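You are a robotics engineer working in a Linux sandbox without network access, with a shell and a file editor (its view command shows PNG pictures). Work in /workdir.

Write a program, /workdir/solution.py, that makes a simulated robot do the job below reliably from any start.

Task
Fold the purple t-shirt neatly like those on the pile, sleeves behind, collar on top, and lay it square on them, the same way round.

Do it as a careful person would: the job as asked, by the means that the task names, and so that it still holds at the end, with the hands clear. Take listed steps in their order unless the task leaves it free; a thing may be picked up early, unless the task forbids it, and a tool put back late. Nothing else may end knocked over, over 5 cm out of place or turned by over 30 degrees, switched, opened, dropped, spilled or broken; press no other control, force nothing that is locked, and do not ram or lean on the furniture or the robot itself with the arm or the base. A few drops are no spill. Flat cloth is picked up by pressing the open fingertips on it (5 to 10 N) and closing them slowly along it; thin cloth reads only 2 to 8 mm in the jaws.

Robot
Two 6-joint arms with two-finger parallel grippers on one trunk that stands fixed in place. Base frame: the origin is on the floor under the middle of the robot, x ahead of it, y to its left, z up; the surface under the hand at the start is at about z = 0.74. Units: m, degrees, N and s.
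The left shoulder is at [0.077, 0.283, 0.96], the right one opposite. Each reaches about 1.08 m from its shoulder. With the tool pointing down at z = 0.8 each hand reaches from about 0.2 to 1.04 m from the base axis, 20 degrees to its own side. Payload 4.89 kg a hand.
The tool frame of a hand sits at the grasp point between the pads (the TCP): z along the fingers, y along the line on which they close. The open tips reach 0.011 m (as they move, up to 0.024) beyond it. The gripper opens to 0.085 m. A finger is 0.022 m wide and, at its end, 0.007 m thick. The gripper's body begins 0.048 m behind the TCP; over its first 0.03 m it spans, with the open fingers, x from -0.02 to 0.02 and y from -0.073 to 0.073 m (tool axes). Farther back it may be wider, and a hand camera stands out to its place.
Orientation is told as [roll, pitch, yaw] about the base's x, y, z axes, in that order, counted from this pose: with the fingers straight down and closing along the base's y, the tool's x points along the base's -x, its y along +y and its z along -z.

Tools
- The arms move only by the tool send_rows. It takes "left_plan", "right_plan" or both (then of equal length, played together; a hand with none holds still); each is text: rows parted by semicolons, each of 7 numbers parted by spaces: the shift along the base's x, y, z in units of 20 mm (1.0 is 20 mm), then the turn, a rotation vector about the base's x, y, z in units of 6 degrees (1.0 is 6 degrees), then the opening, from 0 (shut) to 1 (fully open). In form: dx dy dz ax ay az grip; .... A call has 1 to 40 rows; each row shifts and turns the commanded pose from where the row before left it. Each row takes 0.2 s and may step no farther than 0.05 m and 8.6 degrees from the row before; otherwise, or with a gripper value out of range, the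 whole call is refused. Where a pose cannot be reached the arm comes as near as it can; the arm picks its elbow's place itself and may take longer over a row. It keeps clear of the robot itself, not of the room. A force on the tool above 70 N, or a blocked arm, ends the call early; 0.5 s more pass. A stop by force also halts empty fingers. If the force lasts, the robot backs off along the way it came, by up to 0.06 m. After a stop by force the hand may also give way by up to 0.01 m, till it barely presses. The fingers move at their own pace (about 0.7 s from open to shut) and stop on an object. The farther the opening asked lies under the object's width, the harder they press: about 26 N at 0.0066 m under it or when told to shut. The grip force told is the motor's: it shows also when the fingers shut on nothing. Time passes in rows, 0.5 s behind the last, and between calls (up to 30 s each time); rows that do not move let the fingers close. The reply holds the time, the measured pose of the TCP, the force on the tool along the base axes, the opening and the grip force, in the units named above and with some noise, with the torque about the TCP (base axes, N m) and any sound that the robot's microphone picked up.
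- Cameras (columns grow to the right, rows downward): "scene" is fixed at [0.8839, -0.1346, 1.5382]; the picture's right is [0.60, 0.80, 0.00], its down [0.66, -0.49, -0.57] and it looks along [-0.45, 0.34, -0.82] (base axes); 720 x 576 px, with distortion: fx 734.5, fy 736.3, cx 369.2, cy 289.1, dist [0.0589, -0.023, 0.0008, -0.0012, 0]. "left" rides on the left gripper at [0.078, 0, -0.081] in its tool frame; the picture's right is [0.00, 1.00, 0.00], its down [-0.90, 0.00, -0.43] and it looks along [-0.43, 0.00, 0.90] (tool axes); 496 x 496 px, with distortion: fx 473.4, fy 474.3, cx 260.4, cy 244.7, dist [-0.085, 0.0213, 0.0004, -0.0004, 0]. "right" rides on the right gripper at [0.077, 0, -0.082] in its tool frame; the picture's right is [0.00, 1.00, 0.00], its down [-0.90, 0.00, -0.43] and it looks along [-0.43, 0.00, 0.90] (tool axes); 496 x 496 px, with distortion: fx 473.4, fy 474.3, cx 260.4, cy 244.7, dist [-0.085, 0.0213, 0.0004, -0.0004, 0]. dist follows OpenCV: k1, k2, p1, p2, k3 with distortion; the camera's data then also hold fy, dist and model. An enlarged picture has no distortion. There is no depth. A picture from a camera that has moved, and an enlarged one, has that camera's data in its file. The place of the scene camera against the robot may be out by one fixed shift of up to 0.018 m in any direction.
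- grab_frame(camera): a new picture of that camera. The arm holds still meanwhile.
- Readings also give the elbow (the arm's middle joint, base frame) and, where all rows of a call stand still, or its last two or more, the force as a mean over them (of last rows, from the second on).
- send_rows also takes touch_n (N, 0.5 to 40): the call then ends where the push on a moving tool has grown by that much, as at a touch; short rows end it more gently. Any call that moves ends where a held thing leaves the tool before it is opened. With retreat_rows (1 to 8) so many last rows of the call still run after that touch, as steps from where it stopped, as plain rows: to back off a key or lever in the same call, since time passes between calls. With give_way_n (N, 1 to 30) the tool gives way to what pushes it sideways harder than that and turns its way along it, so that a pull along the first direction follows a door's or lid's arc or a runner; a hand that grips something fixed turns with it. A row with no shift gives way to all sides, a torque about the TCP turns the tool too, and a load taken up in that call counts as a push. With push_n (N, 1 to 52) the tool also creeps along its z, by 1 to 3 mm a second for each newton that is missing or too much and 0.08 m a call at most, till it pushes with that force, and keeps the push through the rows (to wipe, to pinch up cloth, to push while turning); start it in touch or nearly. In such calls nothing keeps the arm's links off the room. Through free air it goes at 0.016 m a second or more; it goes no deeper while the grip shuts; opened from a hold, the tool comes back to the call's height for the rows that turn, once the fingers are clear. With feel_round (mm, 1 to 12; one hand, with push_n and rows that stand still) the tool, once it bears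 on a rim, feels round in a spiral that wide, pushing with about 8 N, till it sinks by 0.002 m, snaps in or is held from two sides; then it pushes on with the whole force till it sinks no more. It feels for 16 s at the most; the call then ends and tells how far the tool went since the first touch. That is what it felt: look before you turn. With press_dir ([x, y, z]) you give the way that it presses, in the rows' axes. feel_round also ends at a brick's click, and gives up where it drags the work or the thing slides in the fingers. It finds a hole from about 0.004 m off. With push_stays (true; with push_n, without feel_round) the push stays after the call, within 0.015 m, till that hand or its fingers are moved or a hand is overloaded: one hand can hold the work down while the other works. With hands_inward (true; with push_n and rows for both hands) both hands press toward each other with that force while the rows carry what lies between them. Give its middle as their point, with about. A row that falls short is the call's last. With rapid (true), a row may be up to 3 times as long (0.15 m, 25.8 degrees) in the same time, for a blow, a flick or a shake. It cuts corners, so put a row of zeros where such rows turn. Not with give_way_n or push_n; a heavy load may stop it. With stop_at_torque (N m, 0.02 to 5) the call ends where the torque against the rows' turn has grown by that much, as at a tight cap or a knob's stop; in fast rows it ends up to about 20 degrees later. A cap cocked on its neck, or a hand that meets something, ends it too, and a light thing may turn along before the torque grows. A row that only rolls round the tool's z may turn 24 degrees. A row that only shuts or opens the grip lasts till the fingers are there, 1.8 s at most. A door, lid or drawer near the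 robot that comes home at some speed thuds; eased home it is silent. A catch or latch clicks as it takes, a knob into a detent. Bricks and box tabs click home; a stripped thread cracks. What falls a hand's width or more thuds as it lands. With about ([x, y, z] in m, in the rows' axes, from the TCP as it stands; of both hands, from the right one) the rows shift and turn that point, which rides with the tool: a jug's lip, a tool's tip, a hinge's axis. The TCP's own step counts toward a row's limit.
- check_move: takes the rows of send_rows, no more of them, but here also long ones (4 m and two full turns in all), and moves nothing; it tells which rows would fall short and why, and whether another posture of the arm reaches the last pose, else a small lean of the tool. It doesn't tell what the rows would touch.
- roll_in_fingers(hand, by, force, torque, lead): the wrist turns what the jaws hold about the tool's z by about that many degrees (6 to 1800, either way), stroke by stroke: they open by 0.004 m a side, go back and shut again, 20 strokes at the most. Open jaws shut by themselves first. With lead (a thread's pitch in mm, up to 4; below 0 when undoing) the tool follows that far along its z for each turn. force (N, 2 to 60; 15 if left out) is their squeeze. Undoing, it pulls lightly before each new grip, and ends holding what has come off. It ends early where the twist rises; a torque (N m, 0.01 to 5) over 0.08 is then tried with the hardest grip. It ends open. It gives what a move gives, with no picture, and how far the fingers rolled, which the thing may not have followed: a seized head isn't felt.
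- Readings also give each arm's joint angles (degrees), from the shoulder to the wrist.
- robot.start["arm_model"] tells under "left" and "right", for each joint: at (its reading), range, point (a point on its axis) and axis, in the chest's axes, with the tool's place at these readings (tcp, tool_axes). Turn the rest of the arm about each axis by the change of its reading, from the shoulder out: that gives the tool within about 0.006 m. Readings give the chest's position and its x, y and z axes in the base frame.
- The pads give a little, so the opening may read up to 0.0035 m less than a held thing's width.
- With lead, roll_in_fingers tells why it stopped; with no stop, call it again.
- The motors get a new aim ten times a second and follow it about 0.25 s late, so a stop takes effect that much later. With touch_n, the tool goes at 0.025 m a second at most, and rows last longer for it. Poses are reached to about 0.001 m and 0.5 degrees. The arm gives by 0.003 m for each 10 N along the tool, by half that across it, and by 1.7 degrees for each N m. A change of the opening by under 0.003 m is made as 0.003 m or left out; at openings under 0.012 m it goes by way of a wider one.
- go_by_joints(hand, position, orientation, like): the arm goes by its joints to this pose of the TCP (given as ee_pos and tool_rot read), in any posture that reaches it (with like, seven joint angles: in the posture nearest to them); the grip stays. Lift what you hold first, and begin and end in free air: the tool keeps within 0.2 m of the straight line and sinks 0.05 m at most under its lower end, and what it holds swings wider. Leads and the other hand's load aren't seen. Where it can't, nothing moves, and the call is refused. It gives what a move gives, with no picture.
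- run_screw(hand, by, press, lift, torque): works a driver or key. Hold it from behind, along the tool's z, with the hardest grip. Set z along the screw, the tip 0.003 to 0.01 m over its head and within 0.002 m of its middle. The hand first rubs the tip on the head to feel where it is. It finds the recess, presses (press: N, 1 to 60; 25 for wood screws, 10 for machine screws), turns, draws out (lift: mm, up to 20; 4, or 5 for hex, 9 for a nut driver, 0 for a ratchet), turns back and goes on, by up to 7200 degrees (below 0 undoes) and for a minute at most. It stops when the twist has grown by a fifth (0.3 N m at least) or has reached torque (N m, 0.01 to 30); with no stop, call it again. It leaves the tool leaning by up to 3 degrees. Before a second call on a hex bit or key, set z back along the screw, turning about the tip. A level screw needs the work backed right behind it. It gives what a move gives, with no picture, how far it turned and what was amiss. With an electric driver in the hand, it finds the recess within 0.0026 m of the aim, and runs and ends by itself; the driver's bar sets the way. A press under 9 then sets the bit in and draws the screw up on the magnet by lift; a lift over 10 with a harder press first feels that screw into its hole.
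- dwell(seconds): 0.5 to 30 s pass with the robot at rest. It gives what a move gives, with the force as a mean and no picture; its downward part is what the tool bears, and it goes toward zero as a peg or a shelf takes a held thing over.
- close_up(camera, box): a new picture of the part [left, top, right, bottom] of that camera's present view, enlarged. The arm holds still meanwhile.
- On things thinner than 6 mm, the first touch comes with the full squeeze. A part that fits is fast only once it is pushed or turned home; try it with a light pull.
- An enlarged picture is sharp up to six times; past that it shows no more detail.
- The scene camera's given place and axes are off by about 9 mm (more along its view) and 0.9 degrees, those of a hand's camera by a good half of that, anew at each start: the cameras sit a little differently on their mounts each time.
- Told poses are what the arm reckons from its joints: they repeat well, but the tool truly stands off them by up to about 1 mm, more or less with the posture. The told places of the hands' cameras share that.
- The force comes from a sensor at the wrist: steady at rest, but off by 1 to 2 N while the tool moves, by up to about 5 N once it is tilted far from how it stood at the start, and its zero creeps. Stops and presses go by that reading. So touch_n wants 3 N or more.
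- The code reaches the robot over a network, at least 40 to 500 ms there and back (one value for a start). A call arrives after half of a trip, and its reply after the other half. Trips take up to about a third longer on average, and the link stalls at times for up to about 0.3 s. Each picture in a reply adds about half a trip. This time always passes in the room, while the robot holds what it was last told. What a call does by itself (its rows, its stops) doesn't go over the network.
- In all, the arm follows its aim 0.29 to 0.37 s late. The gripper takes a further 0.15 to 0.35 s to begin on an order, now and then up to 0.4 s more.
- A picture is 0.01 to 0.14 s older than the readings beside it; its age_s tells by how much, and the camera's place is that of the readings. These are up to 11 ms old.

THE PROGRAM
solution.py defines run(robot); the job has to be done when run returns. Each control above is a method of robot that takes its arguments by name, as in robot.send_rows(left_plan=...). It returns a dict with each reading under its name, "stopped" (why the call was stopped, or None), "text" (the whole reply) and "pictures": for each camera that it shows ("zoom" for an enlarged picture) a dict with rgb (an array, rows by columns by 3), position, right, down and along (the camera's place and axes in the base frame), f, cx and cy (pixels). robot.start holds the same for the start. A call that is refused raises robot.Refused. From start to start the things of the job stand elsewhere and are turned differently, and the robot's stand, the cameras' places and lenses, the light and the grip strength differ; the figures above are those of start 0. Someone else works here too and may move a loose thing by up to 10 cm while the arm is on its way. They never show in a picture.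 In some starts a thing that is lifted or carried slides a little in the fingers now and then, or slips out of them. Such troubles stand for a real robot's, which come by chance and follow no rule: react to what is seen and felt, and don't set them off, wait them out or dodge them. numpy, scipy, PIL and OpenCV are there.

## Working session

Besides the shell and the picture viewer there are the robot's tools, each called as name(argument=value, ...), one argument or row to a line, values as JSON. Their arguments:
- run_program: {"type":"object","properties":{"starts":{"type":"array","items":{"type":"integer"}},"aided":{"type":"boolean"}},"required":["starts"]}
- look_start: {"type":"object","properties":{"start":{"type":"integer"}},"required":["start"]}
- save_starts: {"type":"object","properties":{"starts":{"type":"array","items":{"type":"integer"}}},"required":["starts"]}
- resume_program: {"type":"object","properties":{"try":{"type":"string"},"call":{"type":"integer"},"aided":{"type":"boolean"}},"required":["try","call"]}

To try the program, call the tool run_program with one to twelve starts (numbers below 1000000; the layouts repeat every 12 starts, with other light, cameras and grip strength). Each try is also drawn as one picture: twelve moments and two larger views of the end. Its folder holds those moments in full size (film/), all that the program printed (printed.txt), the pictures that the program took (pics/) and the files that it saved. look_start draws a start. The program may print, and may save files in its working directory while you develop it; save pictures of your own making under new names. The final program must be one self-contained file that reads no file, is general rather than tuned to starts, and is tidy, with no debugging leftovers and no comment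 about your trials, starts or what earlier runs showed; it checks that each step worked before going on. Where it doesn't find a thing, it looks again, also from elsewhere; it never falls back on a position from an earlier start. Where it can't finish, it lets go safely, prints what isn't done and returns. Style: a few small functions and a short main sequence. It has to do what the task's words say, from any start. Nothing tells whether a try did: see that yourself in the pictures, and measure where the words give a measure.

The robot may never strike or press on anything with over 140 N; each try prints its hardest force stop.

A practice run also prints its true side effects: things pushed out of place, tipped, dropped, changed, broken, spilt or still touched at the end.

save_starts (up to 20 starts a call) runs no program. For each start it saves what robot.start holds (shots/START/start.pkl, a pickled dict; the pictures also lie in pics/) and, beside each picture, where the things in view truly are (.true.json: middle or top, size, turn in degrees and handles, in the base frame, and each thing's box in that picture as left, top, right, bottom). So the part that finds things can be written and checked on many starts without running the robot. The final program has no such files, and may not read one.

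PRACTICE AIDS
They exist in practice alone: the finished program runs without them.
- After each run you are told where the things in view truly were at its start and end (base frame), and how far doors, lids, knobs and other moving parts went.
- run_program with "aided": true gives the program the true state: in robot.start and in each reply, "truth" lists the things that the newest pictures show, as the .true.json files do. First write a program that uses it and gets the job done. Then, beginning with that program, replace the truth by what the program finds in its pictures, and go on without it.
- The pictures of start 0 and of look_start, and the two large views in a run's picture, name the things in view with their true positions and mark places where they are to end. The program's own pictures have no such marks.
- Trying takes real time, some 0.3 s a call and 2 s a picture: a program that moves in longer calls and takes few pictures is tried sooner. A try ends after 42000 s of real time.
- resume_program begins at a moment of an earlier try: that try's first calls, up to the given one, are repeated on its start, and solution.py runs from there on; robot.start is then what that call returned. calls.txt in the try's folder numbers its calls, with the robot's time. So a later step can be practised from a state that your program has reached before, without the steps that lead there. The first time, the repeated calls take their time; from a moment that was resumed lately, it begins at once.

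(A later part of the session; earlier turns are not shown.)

```bash
cd /workdir/dev; cat p3_task.py
```

```text
# ------------------------------------------------------------------ looking

PARK = {hand: pose((0.42, 0.42 * SIDE[hand]), 1.13, 0, 1) for hand in HANDS}


def view_pose(hand, target, height, back, yaw):
    """The pose from which a hand's camera looks at a place on the table."""
    target = np.append(target, TABLE)
    eye = target + np.append(-back * heading(yaw), height)
    while True:
        sight = target - eye
        tilt = np.degrees(np.arctan(sight[:2] / -sight[2])) - 25.5 * heading(yaw)
        p = pose(eye, eye[2], yaw, 1, tilt)
        p[:3] -= turn_of(p).apply((-0.078, 0, 0.081 + TIPS))
        if arm_span(hand, p) < REACH:
            return p
        eye = eye + 0.01 * unit(SHOULDER[hand] + (0.2, 0, 0.3) - eye)


class Cameras:
    """Takes pictures with the hand cameras, corrected for the way they sit on their mounts."""

    def __init__(self, arms):
        self.arms, self.error = arms, dict.fromkeys(HANDS, np.zeros(6))

    def grab(self, hand):
        picture = self.arms.robot.grab_frame(camera=hand)["pictures"][hand]
        free = finger_mask(picture, self.arms.at(hand), self.arms.readings[hand + "_gripper_width"])
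        return corrected(dict(picture, free=free), self.error[hand])

    def look(self, target, hand=None, height=0.6, back=0.1, yaw=0):
        hand = hand or ("left" if target[1] > -0.08 else "right")
        poses = dict(PARK, **{hand: view_pose(hand, target, height, back, yaw)})
        if hand == "left" and target[1] < -0.08:
            poses["right"] = pose((0.42, target[1] - 0.36), 1.13, 0, 1)
        self.arms.move({name: [p] for name, p in poses.items()})
        return self.grab(hand)

    def calibrate(self, target):
        for hand in HANDS:
            views = ((0.58, 0.05, 0), (0.36, 0.1, 55), (0.33, 0.22, 0), (0.36, 0.1, -55), (0.33, 0, 0))
            error, support = mounting_error([self.look(target, hand, *view) for view in views])
            if support > 60:
                self.error[hand] = self.error[hand] + error

    def survey(self, pictures, height, ignore=None):
        """A map from these pictures and from more of wherever purple cloth runs out of sight."""
        pictures = list(pictures)
        for _ in range(4):
            view = mosaic(pictures, height)
            cloth = solid(view.purple if ignore is None else view.purple & ~ignore)
            cut = blobs(cloth & grown(~view.seen, 0.004), 0.00003)
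            if not cut:
                break
            pictures.append(self.look(points_of(cut[0]).mean(axis=0)))
        return mosaic(pictures, height)


class Table:
    """Knows where the pile and the free work space are, and finds the loose shirt."""

    def __init__(self, cameras):
        self.cameras, self.pile, self.pile_top, self.loaded = cameras, None, TABLE + 0.03, False
        pictures = []
        for targets in ([(0.58, 0.28), (0.58, -0.28)], [(0.8, 0.1), (0.6, 0.55), (0.75, -0.5)]):
            pictures += [cameras.look(target, height=0.68, back=0.16) for target in targets]
            view = cameras.survey(pictures, self.pile_top)
            self.pile = self.pile_in(view)
            shirt = self.shirt_in(view) if self.pile else None
            if shirt is not None:
                break
        else:
            raise Mishap("the loose shirt and the pile were not both found")
        self.shirt_place = points_of(shirt).mean(axis=0)
        cameras.calibrate(self.shirt_place)
        _, self.pile_top, self.petals, _ = self.top_of_pile()
        self.find_pile()
        view = mosaic([cameras.look(target, height=0.68, back=0.16) for target in [(0.55, 0.28), (0.55, -0.1)]], TABLE)
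        self.near = self.shirt_place[0] - table_edge(view, self.shirt_place, (-1, 0))
        self.left = self.shirt_place[1] + table_edge(view, self.shirt_place, (0, 1))
        note("table", self.pile, self.pile_top, self.near, self.left, self.site())

    @staticmethod
    def pile_in(view):
        cloth = solid(view.purple)
        found = [read_folded(cloth, chest) for chest in chests(view, cloth)]
        pile, fill = max(found, key=lambda item: item[1], default=(None, 0))
        return pile if fill > 0.9 else None

    def pile_mask(self, margin):
        return grown(filled(self.pile.outline()), margin)

    def shirt_in(self, view):
        return next(iter(blobs(solid(view.purple & ~self.pile_mask(0.025)), 0.012)), None)

    def top_of_pile(self):
        """Place, height and area of the topmost flower at the pile, from two sights of it, and the picture from above."""
        for height in (0.45, 0.65):
            pictures = [self.cameras.look(self.pile.frame.origin, "right", height, back) for back in (0.22, 0.02)]
            views = [top_view(picture, self.pile_top) for picture in pictures]
            marks = [flowers(view, self.pile_mask(0.08) & solid(view.purple)) for view in views]
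            if all(marks):
                break
        else:
            raise Mishap("no shirt shows its front on the pile")
        slopes = [(mark[0] - picture["position"][:2]) / (picture["position"][2] - self.pile_top)
                  for mark, picture in zip(marks, pictures)]
        rise = (marks[0][0] - marks[1][0]) @ (slopes[0] - slopes[1]) / np.sum((slopes[0] - slopes[1]) ** 2)
        flower, top = marks[1][0] - rise * slopes[1], self.pile_top + rise
        return flower, top, petal_area(top_view(pictures[1], top), flower), pictures[1]

    def find_pile(self):
        """Measure the pile where it is now."""
        for height in (0.45, 0.65):
            picture = self.cameras.look(self.pile.frame.origin, "right", height, 0.02)
            pile = self.pile_in(top_view(picture, self.pile_top - 0.003))
            if pile:
                self.pile = pile
                return
        raise Mishap("the pile is not to be seen")

    def site(self):
        """Where the hem is to lie when the shirt is spread beside the pile, its collar toward the robot."""
        x = np.clip(0.82, self.near + 0.475, self.near + 0.57)
        rim = points_of(self.pile_mask(0.05))
        clear = np.max(rim[:, 1] + np.where(rim[:, 0] < x - 0.23, 0.22, HALF_WIDTH))
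        return np.array([x, max(clear, min(max(0.04, x - 0.78), self.left - 0.24))])

    def run(self, angle=0):
        """The way along which the shirt is draped: straight ahead to the site, or across the free space."""
        x, y = self.site()
        if angle:
            x, y = max(x, 0.82), min(y, self.left - 0.42)
        back, right = {0: (0.46, 0), 58: (0.435, 0.19), 72: (0.335, 0.23)}[angle]
        return Frame(np.array([x - back, y - right]), heading(angle))

    def find_shirt(self, height=0.005):
        """A map and the shirt's mask in it, which is None if the shirt has been laid on the pile."""
        for target in (self.shirt_place, self.site() + (-0.25, 0.15), self.site() + (-0.25, -0.3), self.pile.frame.origin):
            view = self.cameras.survey([self.cameras.look(target)], TABLE + height, self.pile_mask(0.045))
            shirt = self.shirt_in(view)
            if shirt is not None:
                self.shirt_place = points_of(shirt).mean(axis=0)
                return view, shirt
        if self.loaded:
            return view, None
        raise Mishap("the shirt is out of sight")


# ------------------------------------------------------------------ handling cloth

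OPENING = 0.038     # with which the fingertips are set on thin cloth
HANG = TABLE + 0.45

Grasp = namedtuple("Grasp", "pose sweep")


def grasp_at(hand, xy, yaw, opening=OPENING):
    """Fingertips on the table, leaning and turned as far as the reach needs, but so that both stay level."""
    for turn in sorted(range(-60, 61, 10), key=abs):
        for tilt in sorted(range(-36, 37, 2), key=abs):
            p = pose(xy, TABLE + 0.011 * abs(np.sin(np.radians(tilt))), yaw + turn, opening / STROKE, tilt * heading(yaw + turn))
            if arm_span(hand, raised(p, 0.03)) < REACH:
                return Grasp(p, np.zeros(3))
    raise Mishap("the cloth is out of reach")


def edge_grasp(hand, edge, inward, about_yaw, bite=0.021, opening=OPENING, slant=0):
    """One finger stays on the cloth, `bite` from its edge; the other sweeps the edge up against it."""
    yaw = about_yaw + (bearing(inward) - about_yaw) % 180 - 90
    half, rise = opening / 2 * heading(slant)
    p = grasp_at(hand, edge + (bite - half) * inward, yaw, opening).pose
    p[4:6] += slant * inward
    return Grasp(raised(p, rise), np.append((half - 0.004) * inward, -rise))


def closing(start, sweep, steps):
    """Poses that wait for the push and then shut the jaws; the hand follows late and sinks on, as the jaws lag."""
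    poses = []
    for row in range(2 - steps, steps + 5):
        shut, moved = np.clip(row / steps, 0, 1), max(0, (row - 1) / steps)
        poses.append(start + [*min(moved, 1) * sweep[:2], moved * sweep[2], 0.8 * (row % 2), 0, 0, -shut * start[6]])
    return poses


def pinch(arms, grasps, push=7):
    """Press the open fingertips on the cloth and close them slowly along it; a hand that misses bites deeper."""
    arms.move({hand: [raised(grasp.pose, 0.06)] for hand, grasp in grasps.items()})
    steps = 7 + round(max(-grasp.sweep[2] for grasp in grasps.values()) / 0.0022)
    for deeper in (0, 0.5):
        arms.move({hand: [raised(shifted(grasp.pose, deeper * grasp.sweep[:2]), z) for z in (0.03, 0.007)]
                   for hand, grasp in grasps.items()})
        arms.move({hand: closing(arms.at(hand), grasp.sweep, steps) for hand, grasp in grasps.items()}, push_n=push)
        grasps = {hand: grasp for hand, grasp in grasps.items() if not arms.holds(hand)}
        if not grasps:
            return
        note("missed", list(grasps))
        arms.move({hand: [gripping(raised(arms.at(hand), 0.03), grasp.pose[6])] for hand, grasp in grasps.items()})
    raise Mishap("the fingers did not catch the cloth")


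def can_follow(arms, grasps, paths):
    return arms.can({hand: [raised(grasp.pose, 0.06), grasp.pose] + paths[hand] for hand, grasp in grasps.items()})


def check_hold(arms, hands):
    if not all(arms.holds(hand) for hand in hands):
        raise Mishap("the cloth has slipped from the fingers")


def let_go(arms, wipes, thick=False):
    """Open the hands and wipe the edges that stood in their jaws down flat, along the given ways."""
    check_hold(arms, wipes)
    grip, shifts = (0.65, (0.002, 0.023, 0.023)) if thick else (0.3, (0.011, 0.011))    # many layers need room to unroll
    paths = {}
    for hand, wipe in wipes.items():
        opened = [shifted(gripping(arms.at(hand), grip), shift * unit(wipe)) for shift in shifts]
        paths[hand] = opened + [raised(shifted(opened[-1], wipe), z) for z in (0, 0.02, 0.04)]
    arms.move(paths, 0.022)
    with suppress(Mishap):
        arms.move({hand: [raised(arms.at(hand), 0.12)] for hand in wipes})


def open_and_park(arms):
    """Open the hands and take them away, the farther one first, since the other may be under its arm."""
    arms.move({hand: [gripping(raised(arms.at(hand), z), 0.5) for z in (0, 0, 0.02)] for hand in HANDS})
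    for hand in sorted(HANDS, key=lambda hand: -arms.at(hand)[0]):
        with suppress(Mishap):
            arms.move({hand: [raised(arms.at(hand), max(0, 0.95 - arms.at(hand)[2])), PARK[hand]]})


def put_down(arms, table):
    """Lay down what hangs from the hands, in place if it has hardly left the table, else on the free space."""
    held = [hand for hand in HANDS if arms.holds(hand) and arms.at(hand)[2] > TABLE + 0.04]
    places, paths = [arms.at(hand)[:2] for hand in held], {}
    in_place = all(arms.at(hand)[2] < TABLE + 0.2 and not table.pile_mask(0.03)[tuple(cells(arms.at(hand)[:2]))] for hand in held)
    for hand in held:
        here, across = arms.at(hand), SIDE[hand] * np.linalg.norm(places[0] - places[-1]) / 2
        yaw = here[3] - hand_line(places) if len(held) == 2 else 0
        drape = [pose(table.site() + (along, across), z, yaw, 0) for along, z in ((-0.4, HANG), (-0.04, TABLE + 0.03))]
        paths[hand] = [raised(here, TABLE + 0.03 - here[2])] if in_place else [raised(here, max(0, HANG - 0.1 - here[2])), *drape]
    with suppress(Mishap):
        if len(held) == 1 and not in_place:
            free, = set(HANDS) - set(held)
            arms.move({free: [gripping(raised(arms.at(free), z), 0.5) for z in (0, 0.04)] + [PARK[free]]})
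        if held:
            arms.move(paths)
    if not in_place:
        table.shirt_place = table.site() - (0.22, 0)
    with suppress(Mishap):
        open_and_park(arms)


# ------------------------------------------------------------------ spreading

Hold = namedtuple("Hold", "kind places run flips")


def hand_line(places):
    """By how much the line from the right hand's place to the left one's is turned from the base's y."""
    return (bearing(places[0] - places[1]) + 90) % 360 - 180


def drape_plan(hold, width=None):
    """The grasps of a hold, and the hands' paths from there: six poses up to where the shirt hangs, three down."""
    run, yaw, gap = hold.run, hand_line(hold.places), np.linalg.norm(hold.places[0] - hold.places[1])
    turn = -90 * np.copysign(1, yaw + bearing(run.axis)) if hold.flips else 0
    end = 0.44 if hold.flips else 0.46 + 0.085 * run.axis[1]    # across the table there is room to drag tucked corners out
    stations = [(*run.world((along, 0)), z, bearing(run.axis), width or min(gap, 0.38) - 0.015)
                for along, z in ((0.12, HANG), (0, HANG - 0.015), (min(0.4, end - 0.06), TABLE + 0.036), (end, TABLE + 0.011))]
    stations[:1] = np.linspace((*np.mean(hold.places, axis=0), TABLE + 0.1, yaw, gap - 0.005), stations[0], 6)
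    grasps = {hand: edge_grasp(hand, place - 0.011 * heading(yaw), heading(yaw), yaw + turn) if hold.flips else grasp_at(hand, place, yaw)
              for hand, place in zip(HANDS, hold.places)}
    return grasps, {hand: [pose((x, y) + SIDE[hand] * apart / 2 * heading(angle + 90), z, angle + turn, 0)
                           for x, y, z, angle, apart in stations] for hand in HANDS}


def can_take(arms, table, hold):
    """Whether the hands can pinch the places of a hold and go through with it."""
    on_table = all(x > table.near + 0.012 and y < table.left - 0.012 for x, y in hold.places)
    if on_table and abs(hand_line(hold.places)) < 130 and np.linalg.norm(hold.places[0] - hold.places[1]) > 0.16:
        with suppress(Mishap):
            return can_follow(arms, *drape_plan(hold))
    return False


def lay_out(arms, table, hold):
    """Lift the shirt by two places, stretch it between the hands and drape it along a run on the table."""
    grasps, paths = drape_plan(hold)
    pinch(arms, grasps)
    arms.move({hand: path[:6] for hand, path in paths.items()})
    arms.move({hand: path[5:6] for hand, path in drape_plan(hold, 0.4)[1].items()}, touch_n=3)
    check_hold(arms, HANDS)
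    width = np.linalg.norm(arms.at("left")[:2] - arms.at("right")[:2]) - 0.002
    arms.move({hand: path[6:] for hand, path in drape_plan(hold, width)[1].items()})
< truncated lines 298-365 >
...      try:
            if shirt is None:
                note("offpile", attempt)
                drag_out(arms, table, table.pile.frame.world((0.07 - 0.05 * (failures % 3), 0)), table.pile_top + 0.02)
                continue
            lie = read_lie(view, shirt)
            if lie and lies_flat(view, shirt, lie):
                note("spread", attempt, lie, view, shirt, None)
                table.loaded = False
                return shirt_frame(shirt, lie.frame), shirt
            holds = holds_on(table, view, shirt, lie, last, lost=hold if failures else None)
            hold = next(itertools.islice((h for h in holds if can_take(arms, table, h)), failures // 2, None), None)
            note("spread", attempt, lie, view, shirt, hold or "drag")
            if hold:
                lay_out(arms, table, hold)
            else:
                inner = points_of(shirt & ~grown(~shirt, 0.018))
                drag_out(arms, table, inner[np.argmin(np.linalg.norm(inner - table.site() + (0.25, 0), axis=1))], TABLE + 0.01)
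            last, failures = hold, 0
        except Mishap as mishap:
            note("mishap", mishap)
            put_down(arms, table)
            failures += 1
    raise Mishap("the shirt did not come to lie flat")


# ------------------------------------------------------------------ folding

def collar_of(shirt, frame):
    """The middle between the collar's two tips or, if they don't both show, that of the shirt's top."""
    points = frame.local(points_of(shirt))
    top = points[points[:, 0] > points[:, 0].max() - 0.03]
    tips = [tip for tip in frame.local([corner.place for corner in corners(outline(shirt))]) if tip[0] > top[:, 0].min() - 0.01]
    middles = [(a + b) / 2 for a, b in itertools.combinations(tips, 2) if 0.08 < abs(a[1] - b[1]) < 0.12]
    return frame.world(max(middles, key=lambda middle: middle[0], default=top.mean(axis=0)))


def shirt_frame(shirt, frame):
    """The frame from the middle of the hem through the middles of the body and the collar."""
    points = points_of(shirt)[::3]
    waist = points[abs(frame.local(points)[:, 0] - 0.11) < 0.08].mean(axis=0)
    frame = Frame(waist, unit(collar_of(shirt, frame) - waist))
    return Frame(frame.world((np.percentile(frame.local(points)[:, 0], 0.6), 0)), frame.axis)


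def edge_at(local, across, share):
    """Where cloth ends along the shirt (share near 0: the hem's end, near 100: the collar's) at a place across it."""
    along = local[abs(local[:, 1] - across) < 0.011, 0]
    if len(along) < 100:
        raise Mishap("the shirt is folded too narrow")
    return np.percentile(along, share)


def arch(start, goal):
    """Poses that carry cloth from a pose over to a point, in a low arch."""
    way = np.concatenate([goal - start[:3], np.zeros(4)])
    return [raised(gripping(start, 0) + way * (1 - np.cos(turn)) / 2, 0.36 * np.linalg.norm(way[:2]) * np.sin(turn))
            for turn in np.linspace(0, np.pi, 11)[1:]]


def turn_over(arms, grasps, goals):
    """Pinch the cloth, carry it over to the goals and wipe it down there."""
    pinch(arms, grasps)
    arms.move({hand: arch(arms.at(hand), goal) for hand, goal in goals.items()})
    let_go(arms, dict.fromkeys(HANDS, 0.03 * unit(goals["right"][:2] - grasps["right"].pose[:2])))


def side_plan(frame, edges, side, half_width):
    """The grasps on one side's edge, and the goals that mirror them in the crease."""
    if side > 0:
        slant, short, height = (0, 0), (0.008, 0.02), (0.016, 0.016)
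    else:   # the second sleeve comes to lie on the first, and the left arm passes over the right one
        slant, short, height = (10, 0), (0.018, 0.033), (0.016, 0.034)
    grasps, goals = {}, {}
    for i, (hand, (along, across)) in enumerate(zip(HANDS, edges)):
        grasps[hand] = edge_grasp(hand, frame.world((along, side * across)), -side * left_of(frame.axis), 0, slant=slant[i])
        goals[hand] = np.append(frame.world((along, side * (2 * half_width - across + short[i]))), TABLE + height[i])
    lean = np.clip(1.5 * grasps["left"].pose[4], 0, 34)     # keeps the right wrist under the left forearm
    grasps["right"].pose[[2, 4]] += 0.011 * heading(lean)[1], lean
    return grasps, goals


def fold_side(arms, frame, shirt, side, half_width):
    """Fold one side onto the back: the left hand takes the hem's corner, the right one the sleeve, as far out as it can."""
    rim = frame.local(outline(shirt)) * (1, side)
    corner = rim[np.argmax(np.where(abs(rim[:, 0] - 0.018) < 0.004, rim[:, 1], -1))]
    along, across = rim[np.argmax(np.where(rim[:, 0] > 0.285, rim @ (0.15, 1), -1))]
    for farthest in (0.25, 0.2, 0.17):
        grasps, goals = side_plan(frame, [corner, (along - 0.012, min(across, farthest))], side, half_width)
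        if can_follow(arms, grasps, {hand: arch(grasps[hand].pose, goals[hand]) for hand in HANDS}):
            note("side", side, corner, np.array([along - 0.012, min(across, farthest)]), goals["left"][:2], goals["right"][:2], frame)
            return turn_over(arms, grasps, goals)
    raise Mishap("the hands cannot both reach the shirt's side")


def fold_hem(arms, frame, shirt, length):
    """Fold the lower half onto the back of the upper one."""
    local = frame.local(points_of(shirt))
    top = np.percentile(local[:, 0], 99.9)
    low, high = (np.percentile(local[abs(local[:, 0] - top + below) < 0.02, 1], [99, 1]).mean() for below in (0.39, 0.07))
    across = {hand: -0.068 * SIDE[hand] for hand in HANDS}
    hem = {hand: edge_at(local, low + across[hand], 0.7) for hand in HANDS}
    grasps = {hand: edge_grasp(hand, frame.world((hem[hand], low + across[hand])), frame.axis, -90 * SIDE[hand]) for hand in HANDS}
    along = 2 * (top - length) - (hem["left"] + hem["right"]) / 2 - 0.035
    goals = {hand: np.append(frame.world((along, high + across[hand])), TABLE + 0.022) for hand in HANDS}
    note("hem", top, low, high, hem, goals, frame)
    turn_over(arms, grasps, goals)


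def measure(shirt, frame, lengths, widths):
    """The box around the folded shirt, which has to be of about these sizes and to fill it."""
    box, length, width = box_around(points_of(shirt)[::5], frame.axis, 16)
    fill = shirt.sum() * CELL ** 2 / (length * width)
    note("measure", np.round([length, width, fill, bearing(box.axis)], 3), box.local(collar_of(shirt, box)).round(3))
    if not (lengths[0] < length < lengths[1] and widths[0] < width < widths[1] and fill > 0.9):
        raise Mishap("a fold is not neat")
    return Pile(box, length, width)


def fold(arms, table, frame, shirt):
    """Fold the sides in and the hem up; returns the folded shirt's box and mask."""
    length, width = table.pile.length + 0.027, table.pile.width + 0.001
    for side in (1, -1):
        fold_side(arms, frame, shirt, side, width / 2)
        shirt = table.find_shirt(0.008)[1]
    strip = measure(shirt, frame, (0.39, 0.46), (width - 0.02, width + 0.028))
    fold_hem(arms, strip.frame, shirt, length)
    shirt = table.find_shirt(0.012)[1]
    return measure(shirt, strip.frame, (length - 0.03, length + 0.012), (width - 0.016, width + 0.03)), shirt


# ------------------------------------------------------------------ stacking

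def carry_plan(hand, table, folded, shirt, slant, trail):
    """A hand's grasp through all layers at a shoulder, and its path up and onto the pile."""
    box, pile = folded.frame, table.pile.frame
    across = SIDE[hand] * (folded.width / 2 - 0.019)
    edge = edge_at(box.local(points_of(shirt)), -across, 99)
    bite = 0.063
    hang = edge - bite + folded.length / 2
    lean = leaned(hand, pose(pile.world((hang - folded.length / 2, across)), table.pile_top + 0.03, 0, 0))[4:6] @ left_of(pile.axis)
    turn = 90 * SIDE[hand] * (1 if abs(lean) > 20 else -1)
    grasp = edge_grasp(hand, box.world((edge, -across)), -box.axis, turn, bite, (bite + 0.012) / heading(slant)[0], slant)
    grasp.pose[[2, 4, 5]] += 0.011 * abs(heading(lean)[1]), *-lean * left_of(box.axis)
    up = [(0.3 * hang, 0.5 * hang), (0.55 * hang, hang + 0.01), (0.7 * hang, hang + 0.085)]
    down = [(-0.02, hang + 0.05, 1), (-0.02, hang, 1), (0.03, hang - 0.02, 1), (0.5 * hang + 0.01, 0.65 * hang + 0.01, 0.5),
            (0.8 * hang + 0.005, 0.3 * hang + 0.015, 0), (hang + 0.008, 0.03, 0)]
    path = [pose(box.world((edge - bite - along, -across)), TABLE + z, grasp.pose[3], 0, -lean * left_of(box.axis)) for along, z in up]
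    path += [pose(pile.world((along - folded.length / 2 - 0.004, across - 0.003)), table.pile_top + z, bearing(pile.axis) + turn, 0,
                  lean * left_of(pile.axis) - share * trail * pile.axis) for along, z, share in down]
    return grasp, path


def carry_plans(arms, table, folded, shirt):
    """The grasps and paths of both hands, with the fingers slanted as far as the robot's own body lets them."""
    for slant, trail in itertools.product((26, 20), (0, 32, 42)):
        plans = zip(*(carry_plan(hand, table, folded, shirt, slant, trail) for hand in HANDS))
        grasps, paths = (dict(zip(HANDS, part)) for part in plans)
        if can_follow(arms, grasps, paths):
            note("stack", (slant, trail), grasps)
            return grasps, paths
    raise Mishap("the hands cannot both reach the pile")


def all_layers_held(arms, table, box):
    """With the collar's end lifted, both jaws have to be filled, and no camera on the outside may see a layer left lying."""
    for hand in HANDS:
        cloth = Frame(arms.at(hand)[:2], box.axis).local(points_of(top_view(table.cameras.grab(hand), TABLE).purple))
        left_lying = np.sum((abs(cloth[:, 0] - 0.07) < 0.038) & (abs(cloth[:, 1]) < 0.18)) * CELL ** 2
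        outside = SIDE[hand] * arms.at(hand)[3] < 0
        note("layers", hand, round(left_lying * 1e6), arms.readings[hand + "_gripper_width"] * 1000)
        if outside and left_lying > 0.0002 or arms.readings[hand + "_gripper_width"] < 0.003:
            return False
    return True


def lift(arms, table, folded, shirt):
    """Take up the collar's end with all its layers, else put it back and try again; returns the hands' paths from there."""
    for _ in range(3):
        grasps, paths = carry_plans(arms, table, folded, shirt)
        pinch(arms, grasps, push=10)
        arms.move({hand: path[:1] for hand, path in paths.items()})
        note("lift")
        if all_layers_held(arms, table, folded.frame):
            return {hand: path[1:] for hand, path in paths.items()}
        arms.move({hand: [pose(grasp.pose[:2] + grasp.sweep[:2] + 0.008 * folded.frame.axis, TABLE + 0.025, grasp.pose[3], 0, paths[hand][0][4:6])]
                   for hand, grasp in grasps.items()}, 0.025)
        let_go(arms, dict.fromkeys(HANDS, 0.07 * folded.frame.axis), thick=True)
        note("back")
        shirt = table.find_shirt(0.012)[1]
        folded = measure(shirt, folded.frame, (folded.length - 0.02, folded.length + 0.02), (folded.width - 0.015, folded.width + 0.015))
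    raise Mishap("the fingers did not take all layers")


def wipe_shoulder(arms, table, held):
    """Wipe the cloth flat with the right hand where the left one held it and could not follow through."""
    axis = table.pile.frame.axis
    start = pose(held[:2] - 0.035 * axis, held[2] + 0.005, bearing(axis) + 90, 0.2)
    end = raised(shifted(start, 0.12 * axis), -0.007)
    arms.move({"left": [PARK["left"]]})
    arms.move({"right": [raised(start, 0.1), raised(start, 0.03)]})
    arms.move({"right": [start, end, raised(end, 0.06)]}, 0.022)


def stack(arms, table, folded, shirt):
    """Lift the folded shirt by its shoulders, which turns it face up, and drape it on the pile."""
    table.find_pile()
    paths, axis = lift(arms, table, folded, shirt), table.pile.frame.axis
    table.loaded = True
    arms.move({hand: path[:3] for hand, path in paths.items()})
    check_hold(arms, HANDS)
    note("over")
    arms.move({hand: path[3:] for hand, path in paths.items()}, 0.025)
    let_go(arms, dict.fromkeys(HANDS, 0.07 * axis), thick=True)
    if np.linalg.norm(arms.at("left")[:2] - paths["left"][-1][:2] - 0.093 * axis) > 0.02:
        note("rewipe")
        wipe_shoulder(arms, table, paths["left"][-1])


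def stroke(arms, table, flower):
    """Press the open fingertips on the chest and draw it a little toward the collar."""
    axis = table.pile.frame.axis
    start = pose(flower + 0.05 * axis, table.pile_top + 0.016, bearing(axis), 1)
    arms.move({"right": [raised(start, 0.08), start]})
    arms.move({"right": [shifted(start, along * axis) for along in np.clip(np.arange(-9, 7) * 0.004, 0, 0.016)]}, push_n=4)
    arms.move({"right": [raised(arms.at("right"), 0.08)]})


def finish(arms, table):
    """Smooth the shirt on the pile while it is creased or short; then it has to lie square, with its print in place."""
    pile = table.pile
    half = np.array([pile.length, pile.width]) / 2
    for strokes_left in (3, 2, 1, 0):
        note("done")
        flower, top, petals, picture = table.top_of_pile()
        cloth = max(blobs(solid(top_view(picture, table.pile_top + 0.02).purple), 0.001), key=lambda blob: np.sum(blob & table.pile_mask(0)))
        local, showing = pile.frame.local(points_of(cloth)), petals / table.petals
        overhang, (along, across) = local[:, 0].max() - half[0], pile.frame.local(flower)
        fill = cloth.sum() * CELL ** 2 / np.prod(box_around(points_of(cloth)[::5], pile.frame.axis, 12)[1:])
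        note("final", np.round([along, across, top - table.pile_top, showing, overhang, fill], 3), local.min(axis=0).round(3), local.max(axis=0).round(3))
        if not strokes_left or top < table.pile_top + 0.012 or overhang > (0.005 if showing > 0.86 else 0.018):
            break
        stroke(arms, table, flower)
    if not (abs(along + 0.026) < 0.02 and abs(across) < 0.022 and 0.012 < top - table.pile_top < 0.048 and showing > 0.8):
        raise Mishap("the shirt does not lie smooth and square on the pile")
    if fill < 0.955 or np.any(local.min(axis=0) < -half - (0.022, 0.028)) or np.any(local.max(axis=0) > half + (0.033, 0.027)):
        raise Mishap("the shirt sticks out over the edge of the pile")


def fold_onto_pile(arms, table):
    """Do the job, and begin it anew from wherever the shirt lies if a step fails."""
    rounds = iter(range(ROUNDS))
    for tries_left in reversed(range(TRIES)):
        try:
            frame, shirt = spread(arms, table, rounds)
            folded, shirt = fold(arms, table, frame, shirt)
            stack(arms, table, folded, shirt)
            return finish(arms, table)
        except Mishap as mishap:
            note("mishap", mishap)
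            put_down(arms, table)
            if not tries_left:
                raise


def run(robot):
    arms = Arms(robot)
    try:
        fold_onto_pile(arms, Table(Cameras(arms)))
    except Mishap as mishap:
        print(f"Not done: the shirt does not lie neatly folded on the pile ({mishap}).")
    with suppress(Mishap):
        open_and_park(arms)
```

```bash
cd /workdir/dev; sed -n 292,372p p3_task.py; cat hooks.py var9.py build.sh ed.py probe3.py
```

```text
    pinch(arms, grasps)
    arms.move({hand: path[:6] for hand, path in paths.items()})
    arms.move({hand: path[5:6] for hand, path in drape_plan(hold, 0.4)[1].items()}, touch_n=3)
    check_hold(arms, HANDS)
    width = np.linalg.norm(arms.at("left")[:2] - arms.at("right")[:2]) - 0.002
    arms.move({hand: path[6:] for hand, path in drape_plan(hold, width)[1].items()})
    let_go(arms, {hand: hold.run.world((0.03, 0) if hold.flips else (0.005, 0.03 * SIDE[hand])) - hold.run.origin for hand in HANDS})
    table.shirt_place = np.mean([path[-1][:2] for path in paths.values()], axis=0) - 0.2 * hold.run.axis


def face_up(view, shirt):
    return np.sum(shirt & ~view.purple & ~grown(~shirt, 0.01)) * CELL ** 2 > 0.0008


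def in_order(places):
    """Two places in the order of the hands that are to take them."""
    return sorted(places, key=lambda place: -bearing(place + (0.6, 0)))


def shoulder_holds(table, rim, chest, tolerance):
    """Holds on the shoulders, if the rim runs near enough to where the chest's frame puts them."""
    distances = np.linalg.norm(rim - chest.world([[(0.11, 0.11)], [(0.11, -0.11)]]), axis=2)
    places = in_order(rim[distances.argmin(axis=1)] - 0.022 * chest.axis)
    return [Hold("shoulders", places, table.run(angle), False) for angle in (72, 0) if distances.min(axis=1).max() < tolerance]


def tip_holds(table, rim, last, lost):
    """Holds on two sharp corners far apart: first those of a hold that was just lost, never the two let go last."""
    pairs = [pair for pair in itertools.combinations(corners(rim), 2) if np.linalg.norm(pair[0].place - pair[1].place) < 0.38
             and not (last and all(last.run.local(tip.place)[0] > 0.4 for tip in pair))]
    pairs.sort(key=lambda pair: 0.001 * (pair[0].angle + pair[1].angle) - np.linalg.norm(pair[0].place - pair[1].place))
    pairs = [in_order([tip.place + 0.021 * tip.inward for tip in pair]) for pair in pairs]
    if lost:
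        pairs.sort(key=lambda pair: min(0.13, np.linalg.norm(np.subtract(pair, lost.places), axis=1).sum()))
    return [Hold("tips", pair, table.run(angle), False) for pair in pairs for angle in (58, 0)]


def holds_on(table, view, shirt, lie, last, lost):
    """Ways to lift the shirt, the most useful first, and of another kind than the last hold where that can be."""
    rim, up = outline(shirt), face_up(view, shirt)
    found = [hold for chest in chests(view, shirt) for hold in shoulder_holds(table, rim, chest, 0.03)]
    if lie:
        hem = lie.hem + [0.011 * (lie.frame.axis - side * left_of(lie.frame.axis)) for side in (1, -1)]
        chest = Frame(lie.frame.world((0.29, 0)), lie.frame.axis)
        found = [Hold("hem", hem[::1 if up else -1], table.run(), up)] + found + shoulder_holds(table, rim, chest, 0.1)
    elif edge := stitched_edge(view, rim):
        ends = [tip.place + 0.016 * tip.inward for tip in edge]
        found += [Hold("edge", ends[::1 if flips else -1], table.run(), flips) for flips in (up, not up)]
    return [hold for hold in found if not last or hold.kind != last.kind] + tip_holds(table, rim, last, lost)


def drag_out(arms, table, place, level):
    """Lift the shirt with one hand and drape it on the free space."""
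    hand = "left" if place[1] > 0.05 else "right"
    open_and_park(arms)
    grasp = grasp_at(hand, place, 0)
    pinch(arms, {hand: grasp._replace(pose=raised(grasp.pose, level - TABLE))})
    arms.move({hand: [raised(arms.at(hand), 0.25)]})
    put_down(arms, table)


def lies_flat(view, shirt, lie):
    """Whether the shirt lies open on its face, at full length, with its collar toward the robot."""
    length = np.ptp(lie.frame.local(outline(shirt))[:, 0])
    is_open = lie.fit > 0.87 and lie.span > 0.265 and lie.bluntness < 116 and length > 0.424
    return is_open and lie.frame.axis[0] < -0.96 and not face_up(view, shirt)


def spread(arms, table, rounds):
    """Drape the shirt until it lies flat; returns its frame and mask."""
    last, hold, failures = None, None, 0
    for attempt in rounds:
        view, shirt = table.find_shirt()
        try:
            if shirt is None:
                note("offpile", attempt)
                drag_out(arms, table, table.pile.frame.world((0.07 - 0.05 * (failures % 3), 0)), table.pile_top + 0.02)
                continue
            lie = read_lie(view, shirt)
            if lie and lies_flat(view, shirt, lie):
                note("spread", attempt, lie, view, shirt, None)


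# ---- dev hooks
import re, os, json, time, traceback
K = int(os.getcwd().split("start")[-1]) if "start" in os.getcwd() else 0
LOG = open("log.txt", "a")
STAGE, PREFIX = ["init"], [""]
def note(*a):
    if a[0] == "spread":
        _, n, lie, view, shirt, hold = a
        a = ("spread", n, "[%s%s]" % ("%.3f %.3f %.3f %d" % (lie.fit, lie.span, np.ptp(lie.frame.local(outline(shirt))[:, 0]), bearing(lie.frame.axis)) if lie else "-", " UP" * bool(face_up(view, shirt))),
             "flat" if hold is None else hold if hold == "drag" else hold.kind + str(round(bearing(hold.run.axis))) + "F" * bool(hold.flips), hold)
    if a[0] not in ("measure", "final", "layers"): STAGE[0] = PREFIX[0] + str(a[0]) + (str(a[1]) if len(a) > 1 and isinstance(a[1], int) else "")
    print("##", re.sub(r"(\.\d{3})\d+", r"\1", " ".join(" ".join(str(x) for x in a).split())).replace("array", "").replace("np.float64", ""), file=LOG, flush=True)
class Spy:
    def __init__(s, robot):
        s.robot, s.start, s.n, s.t0, s.Refused = robot, robot.start, 0, time.time(), robot.Refused
        s.truth = None; s.st = dict(robot.start)
    def __getattr__(s, name):
        def call(**kw):
            r = getattr(s.robot, name)(**kw); s.n += 1
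            if name == "check_move":
                if "fall short" in r["text"]: print(f"[{s.n} check]", re.findall(r"\(row [^;]*", r["text"]), file=LOG, flush=True)
                return r
            s.st.update(r); st = s.st
            if name == "grab_frame":
                cam = kw["camera"]; pic = r["pictures"][cam]; tag = f"v{s.n:03d}_{STAGE[0]}_{cam}"
                t = [t for t in (r.get("truth") or []) if t.get("name") == "purple t-shirt"]
                extra = {"truth": r.get("truth")}
                if cam != "scene":
                    extra.update(hand_pose=ARMS[0].at(cam).tolist(), width=st[cam + "_gripper_width"], error=CAMS[0].error[cam].tolist())
                cv2.imwrite(tag + ".png", pic["rgb"][:, :, ::-1])
                json.dump({**{k: (v.tolist() if hasattr(v, "tolist") else v) for k, v in pic.items() if k != "rgb"}, **extra}, open(tag + ".json", "w"))
                print(f"[{s.n} {tag}]", t and {k: t[0].get(k) for k in ("own_corners", "neck", "lies_open", "top_z")}, file=LOG, flush=True)
            else:
                n = len((kw.get("left_plan") or kw.get("right_plan") or "").split(";"))
                print(f"[{s.n} {name[:4]}{n} t={st['clock']} real={time.time()-s.t0:.0f}]", *[f"{h[0]}: {np.round(st[h+'_ee_pos'],3).tolist()} {np.round(st[h+'_tool_rot']).astype(int).tolist()} F={st[h+'_wrist_force']} w={st[h+'_gripper_width']}" for h in HANDS if h + "_plan" in kw], r.get("stopped") or "", file=LOG, flush=True)
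            return r
        return call
ARMS, CAMS, TABLES = [], [], []
_t = Table.__init__
def _ti(self, c): TABLES.append(self); _t(self, c)
Table.__init__ = _ti
_a, _c, _run = Arms.__init__, Cameras.__init__, run
def _ai(self, robot): _a(self, robot); ARMS.append(self)
def _ci(self, arms): _c(self, arms); CAMS.append(self)
Arms.__init__, Cameras.__init__ = _ai, _ci
def run(robot):
    try:
        _run(Spy(robot))
    except Exception:
        traceback.print_exc(file=LOG); LOG.flush(); print(traceback.format_exc()[-300:])


TRIES, ROUNDS = 1, 6
_note = note
def note(*a):
    _note(*a)
    if a[0] in ("rewipe",): ARMS[0].robot.grab_frame(camera="scene")
#!/bin/sh
# build.sh [extra dev files...]
cd /workdir/dev
{ cat p1_motion.py; printf '\n\n'; cat p2_vision.py p3_task.py; for f in "$@"; do cat $f; done; } > ../solution.py
python3 -m py_compile ../solution.py; rm -rf ../__pycache__
def sub(f,a,b,n=1):
    s=open(f).read(); assert s.count(a)>=1,(f,a); open(f,'w').write(s.replace(a,b,n))
def between(f,a,b,new):
    s=open(f).read(); i=s.index(a); j=s.index(b,i) if b else len(s); open(f,'w').write(s[:i]+new+s[j:])
P1,P2,P3='p1_motion.py','p2_vision.py','p3_task.py'


def _run(robot):
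    arms = Arms(robot); raw = robot.robot
    arms.move({h: [PARK[h]] for h in HANDS})
    sites = [(0.97, 0.163, 180), (0.94, 0.165, 182), (0.97, 0.2, 175), (0.96, 0.17, 188), (0.85, 0.21, 180), (0.87, 0.25, 185), (0.92, 0.1, 180), (0.84, 0.04, 180), (0.99, 0.17, 180), (0.94, 0.165, 172), (0.86, 0.21, 172), (0.94, 0.03, 180)]
    x, y, a = sites[K % 12]; frame = Frame(np.array([x, y]), heading(a))
    for side in (-1, 1):
      for far in (0.17, 0.225):
        print("site", x, y, a, "side", side, "far", far, file=LOG)
        edges = [(0.018, 0.15), (0.29, far)]
        for ls in ((10, 20, 30) if side < 0 else (0,)):
            out = []
            for rs in ((0, -15) if side < 0 else (0, 15)):
                for lean in (None, 20, 32, 44):
                    short, height = ((0.018, 0.033), (0.016, 0.034)) if side < 0 else ((0.008, 0.02), (0.016, 0.016))
                    grasps, goals = {}, {}
                    try:
                        for i, (hand, (along, across)) in enumerate(zip(HANDS, edges)):
                            grasps[hand] = edge_grasp(hand, frame.world((along, side * across)), -side * left_of(frame.axis), 0, slant=(ls, rs)[i])
                            goals[hand] = np.append(frame.world((along, side * (0.178 - across + short[i]))), TABLE + height[i])
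                    except Mishap as m:
                        out.append("reach"); continue
                    own = grasps["right"].pose[4]
                    l = np.clip(1.5 * grasps["left"].pose[4], 0, 34) if lean is None else max(0, lean - own)
                    grasps["right"].pose[[2, 4]] += 0.011 * heading(l)[1], l
                    paths = {h: [raised(grasps[h].pose, 0.06), grasps[h].pose] + arch(grasps[h].pose, goals[h]) for h in HANDS}
                    plans = {h + "_plan": arms.plan([arms.at(h)] + [leaned(h, p) for p in path]) for h, path in paths.items()}
                    m = re.findall(r"\(row (\d+): ([^;]*)", raw.check_move(**plans)["text"])
                    out.append(f"{rs}/{grasps['right'].pose[4]:.0f}:" + (m[0][0] + ("" if "other arm" in m[0][1] else "!") if m else "ok"))
            print("  left slant", ls, "lean", grasps["left"].pose[3:6].round() if grasps else None, " ".join(out), file=LOG, flush=True)
```

```bash
cd /workdir/dev; cat digest.sh t_true.py t_stroke.py show.py fake3.py; ls /workdir/runs | tail -30; df -h /workdir | tail -1; nproc
```

```text
#!/bin/sh
for d in $(ls -d /workdir/runs/$1_start* | sort -V); do echo "== ${d##*start}"; grep "^##" $d/log.txt | grep -v "## table\|## side\|## hem\|## lift\|## over\|## done\|## extra" | sed -E 's/Hold\(.*//; s/\{.*//; s/## //' | python3 -c "
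import sys,re
print(re.sub(r' +',' ',re.sub(r'-?\d\.\d+e[-+]\d+',lambda m:'%.3f'%float(m[0]),';'.join(l.strip() for l in sys.stdin))).replace('0.','.'))"; done
"""true geometry of the bundle on the table and on the pile (mm, in the true top shirt's frame)"""
import json,glob,re,sys,numpy as np
def tr(f,name): return [t for t in (json.load(open(f)).get('truth') or []) if t['name']==name]
for run in sys.argv[1].split(','):
  R=[]
  for d in sorted(glob.glob(f'/workdir/runs/{run}_start*'),key=lambda d:int(d.split('start')[-1])):
    L=open(d+'/log.txt').read(); a=sorted(glob.glob(d+'/v???_hem_left.json')); b=sorted(glob.glob(d+'/v???_done_right.json'))
    if not a or not b or '## back' in L: continue
    P=max((t for f in glob.glob(d+'/v0??_init_*.json') for t in tr(f,'folded purple t-shirt')),key=lambda t:t['centre'][2])
    m=re.findall(r'## measure \[(.*?)\]',L)[1].split(); ang=np.radians(float(m[3])); y=np.radians(P['yaw']+90)
    A=tr(a[0],'purple t-shirt')[0]; B=tr(b[0],'purple t-shirt')[0]
    def loc(p,o,g): return 1000*(np.array(p)[...,:2]-o[:2])@np.array([[np.cos(g),np.sin(g)],[-np.sin(g),np.cos(g)]]).T
    ca=loc(A['corners'],A['neck'],ang); ha=loc(A['own_corners'][:2],A['neck'],ang)
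    cb=loc(B['corners'],P['centre'],y); nb=loc(B['neck'],P['centre'],y); hb=loc(B['own_corners'][:2],P['centre'],y); mb=loc(B['centre'],P['centre'],y)
    near=cb[np.argsort(cb[:,0])[:2]]; far=cb[np.argsort(cb[:,0])[2:]]
    r=[1000*float(m[0]),-np.sort(ca[:,0])[:2].mean(),-ha[:,0].mean(),nb[0]-near[:,0].mean(),nb[0]-hb[:,0].mean(),*nb,*mb,*near[np.argsort(near[:,1])].ravel(),*far[np.argsort(far[:,1])].ravel(),1000*(B['top_z']-0.782),1000*(A['top_z']-0.74)]; R.append(r)
    print(d[-3:],'L %d table: neck-fold %d neck-hem %3d | pile: neck-fold %d neck-hem %3d | neck %3d %3d mid %3d %3d near %4d %4d, %4d %3d far %3d %4d, %3d %3d h %d (%d)'%tuple(np.round(r)))
  print('mean',np.mean(R,0).round().astype(int).tolist())
"""t_stroke.py RUN starts: sequence of top views on the pile with truth"""
exec(open('/workdir/dev/t_vis.py').read()); import re
rows=[]
for k in sys.argv[2].split(','):
    d=f'/workdir/runs/{sys.argv[1]}_start{k}'; L=open(d+'/log.txt').read()
    n=[float(x) for x in re.findall(r'-?\d+\.\d*',[l for l in L.split('\n') if l.startswith('## table')][0])]
    pile=Pile(Frame(np.array(n[:2]),unit(n[2:4])),n[4],n[5])
    fs=sorted(glob.glob(d+'/v???_done_right.png')+glob.glob(d+'/v???_extra_right.png')); row=[]; prev=None
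    T=max((t for f in glob.glob(d+'/v0??_init_*.json') for t in (json.load(open(f)).get('truth') or []) if t['name']=='folded purple t-shirt'),key=lambda t:t['centre'][2]); F=Frame(np.array(T['centre'][:2]),heading(T['yaw']+90))
    for f in fs[0::2]:
        P=load(f[:-4]); B=[t for t in P['truth'] if t['name']=='purple t-shirt'][0]
        if prev is not None and np.linalg.norm(np.subtract(prev['corners'],B['corners']))<0.002: continue
        prev=B; cb=F.local(np.array(B['corners'])[:,:2])*1000; cb=cb[np.argsort(cb[:,0])]
        print(k,os.path.basename(f)[:9] if 0 else f[-20:-10],'neck',(F.local(B['neck'][:2])*1000).round(),round(B['neck'][2]*1000-782),'hem',(F.local(np.array(B['own_corners'])[:2,:2])[:,0]*1000).round(),'near',cb[:2,0].round(),'far',cb[2:,0].round(),'mid',(F.local(B['centre'][:2])*1000).round(),'h',round(B['top_z']*1000-782))
        v=top_view(P,0.80); g=np.stack(np.meshgrid(np.arange(0.15,-0.14,-0.0005),np.arange(0.13,-0.13,-0.0005),indexing='ij'),-1)
        c=np.float32((pile.frame.world(g)-ORIGIN)/CELL); im=cv2.remap(v.rgb,c[...,1],c[...,0],cv2.INTER_CUBIC)
        im=np.uint8(np.clip(np.float32(im)*(125/np.median(im[200:440,160:400].mean(2))),0,255))
        cv2.rectangle(im,(264-189,292-229),(264+189,292+229),(255,0,0),1); cv2.putText(im,k+' '+str(len(row)),(4,30),0,1,(255,0,0),2); row.append(im)
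    rows.append(row)
m=max(map(len,rows)); sheet([im for r in rows for im in r+[r[0]*0]*(m-len(r))],m,float(sys.argv[3]))
"""show.py RUN stages(comma) starts(comma or all) size scale [cols]: top views (robot's view, far = up) of the first survey picture(s) per stage"""
exec(open('/workdir/dev/t_vis.py').read())
import re
run,stages,starts,size,scale=sys.argv[1],sys.argv[2].split(','),sys.argv[3],int(sys.argv[4]),float(sys.argv[5])
dirs=sorted(glob.glob(f'/workdir/runs/{run}_start*'),key=lambda d:int(d.split('start')[-1]))
if starts!='all': dirs=[d for d in dirs if d.split('start')[-1] in starts.split(',')]
ims=[]
for d in dirs:
    for st in stages:
        if st=='flat': st=sorted(re.sub(r'.*v\d+_(.*)_\w+\.png',r'\1',f) for f in glob.glob(d+'/v*_spread?_*.png'))[-1]
        fs=sorted(glob.glob(d+f'/v???_{st}_left.png')+glob.glob(d+f'/v???_{st}_right.png'))
        if not fs:
            if len(stages)>1: ims.append(np.zeros((size,size,3),np.uint8))
            continue
        P=[load(f[:-4]) for f in fs]; v=mosaic(P[:1] if st.startswith('done') else P[:2],0.795 if st.startswith('done') else 0.748)
        T=[t for t in (P[0].get('truth') or []) if t['name']=='purple t-shirt'] if not isinstance(P[0].get('truth'),np.ndarray) else []
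        B=blobs(solid(v.purple),0.008)
        if not B: ims.append(np.zeros((size,size,3),np.uint8)); continue
        c=P[0]['position'][:2]+P[0]['along'][:2]*(P[0]['position'][2]-0.74)/-P[0]['along'][2]
        sh=min(B,key=lambda b:np.linalg.norm(points_of(b).mean(0)-c))
        im=np.uint8(np.clip(np.float32(v.rgb)*(125/np.median(v.rgb[sh].mean(1))),0,255))
        im=crop(im,sh,size)[::-1,::-1].copy()
        cv2.putText(im,d.split('start')[-1]+' '+st,(4,int(16/scale)),0,0.5/scale,(255,0,0),max(1,int(1.5/scale)))
        ims.append(im)
sheet(ims,int(sys.argv[6]) if len(sys.argv)>6 else len(stages),scale)
"""python3 fake2.py LAYOUT : runs solution.py against a flat-textured fake world"""
import sys, os, pickle, glob, json, numpy as np, cv2
os.chdir('/workdir/dev')
exec(open('t_vis.py').read())
from fake import Fake
L=int(sys.argv[1]); s_=144 if L==0 else L
d=f'/workdir/runs/005_start{s_}/'; E=pickle.load(open(d+'E.pkl','rb'))
g=lambda n,h: corrected(load(glob.glob(d+f'v*{n}.png')[0][:-4]),E[h])
vp=top_view(g('pile0','right'),0.772); pile,_=read_folded(solid(vp.purple),next(chests(vp,solid(vp.purple)))); pm=solid(vp.purple)&grown(filled(pile.outline()),0.01)
vh=top_view(g('calleft0','left'),0.755); hm=blobs(solid(vh.purple&~grown(pm,0.012)),0.01)[0]
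m=mosaic([g('survL','left'),g('survR','right')],TABLE); hc=points_of(hm).mean(0)
near=hc[0]-table_edge(m,hc,(-1,0)); left=hc[1]+table_edge(m,hc,(0,1))
if L==8: near=0.23
bg=np.full((*MAP_SHAPE,3),50,np.uint8); bg[filled([(near,left),(near+0.7,left),(near+0.7,left-1.22),(near,left-1.22)])]=(190,185,165)
def shot(f):
    v=top_view(load(f),0.745); return v.rgb,blobs(solid(v.purple),0.01)[0]
F1=shot('/workdir/runs/004_start12/v010_flat1'); F2=shot('/workdir/runs/004_start12/v019_flat2')
def place(F,rot,src,dst):
    M=cv2.getRotationMatrix2D(tuple(float(v) for v in cells(src)[::-1]),0,1); c,s_=np.cos(np.radians(rot)),np.sin(np.radians(rot))
    R=np.array([[c,s_],[-s_,c]]); a=cells(src)[::-1]; b=cells(dst)[::-1]; M=np.column_stack([R,b-R@a])
    return cv2.warpAffine(F[0],M,MAP_SHAPE[::-1]),cv2.warpAffine(np.uint8(F[1]),M,MAP_SHAPE[::-1])>0
def state(n):
    if n==0: return vh.rgb,hm
    site=ns['TABLES'][0].site()
    if n==1: return place(G1,58,S177,site-(0.435,0.19))
    if n<6: return place(G[n-2],180,(0.403,0.21),site)
    return G1[0],G1[1]&False
def shot2(f):
    v=top_view(load(glob.glob('/workdir/runs/008_start177/v*_'+f+'_left.png')[0][:-4]),0.745); return v.rgb,max(blobs(solid(v.purple),0.01),key=lambda b:points_of(b)[:,1].mean())
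S177=(0.395,0.221); G1=shot2('spread0'); G=[shot2(f) for f in('spread1','side-1','side1','hem')]
STATES=[0]*7
class F(Fake):
    stage=0; held=False
    def send_rows(s,**kw):
        r=Fake.send_rows(s,**kw)
        for h in HANDS[1:]:
            if h+'_plan' in kw:
                gr=float(kw[h+'_plan'].split()[-1])
                if gr==0: s.held=True
                elif s.held: s.held=False; s.stage=min(s.stage+(not ns['STAGE'][0].startswith('slee')),len(STATES)-1)
        return r
    def check_move(s,**kw):
        for p in kw.values():
            R=np.array([[float(x) for x in r.split()] for r in p.split(';')]); assert len(R)<=40
            tot=np.linalg.norm(R[:,:3],axis=1).sum()*0.02; turn=np.linalg.norm(R[:,3:6],axis=1).sum()*6
            if tot>3 or turn>500: print('check totals',tot,turn)
        return {'text':'every row is in reach'}
    def grab_frame(s,camera):
        pic=dict(s.start['pictures'][camera])
        if camera=='scene': return dict(s.st,pictures={camera:pic})
        R=Rotation.from_euler('xyz',s.st[camera+'_tool_rot'],degrees=True)
        pic.update(position=np.array(s.st[camera+'_ee_pos'])+R.apply((-0.078,0,0.081)),right=R.apply((0,1.,0)),down=R.apply((0.9025,0,0.4307)),along=R.apply((0.4307,0,-0.9025)))
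        uv=np.float32(np.stack(np.meshgrid(np.arange(496),np.arange(496)),-1)).reshape(-1,1,2)
        ray=np.column_stack([cv2.undistortPoints(uv,*lens(pic))[:,0],np.ones(496*496)])@axes(pic)
        def samp(im,z,shift=(0,0)):
            P=pic['position'][:2]+ray[:,:2]*((z-pic['position'][2])/ray[:,2:])-shift; c=np.float32((P-ORIGIN)/CELL).reshape(496,496,2)
            return cv2.remap(im,c[...,1],c[...,0],cv2.INTER_LINEAR)
        rgb=samp(bg,TABLE); im,mask=state(s.stage)
        shift=(0,0)
        for im,mask,z,sh in ((im,mask,0.75,shift),(vp.rgb,pm,0.774,(0,0))):
            k=samp(np.uint8(mask)*255,z,sh)>128; rgb[k]=samp(im,z,sh)[k]
        return dict(s.st,pictures={camera:dict(pic,rgb=rgb)})
robot=F(L)
wd=f'/tmp/fake_start{L}'; os.system(f'rm -rf {wd}; mkdir {wd}'); os.chdir(wd)
ns={}; exec(open("/workdir/solution.py").read(),ns); ns["all_layers_held"]=lambda *a:True; ns['run'](robot)
os.system("grep -v '^\\[' log.txt | cut -c1-200 | tail -8; grep t= log.txt | tail -1 | cut -c1-40")
023_start250
023_start251
024_start249
025_start249
026_start249
027_start249
028_start0
028_start1
028_start10
028_start11
028_start2
028_start3
028_start4
028_start5
028_start6
028_start7
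028_start8
028_start9
029_start252
029_start253
029_start254
029_start255
029_start257
029_start259
029_start260
029_start261
029_start263
029_start265
029_start269
029_start281
/dev/vda        252G  5.7G   76G   7% /
2
```

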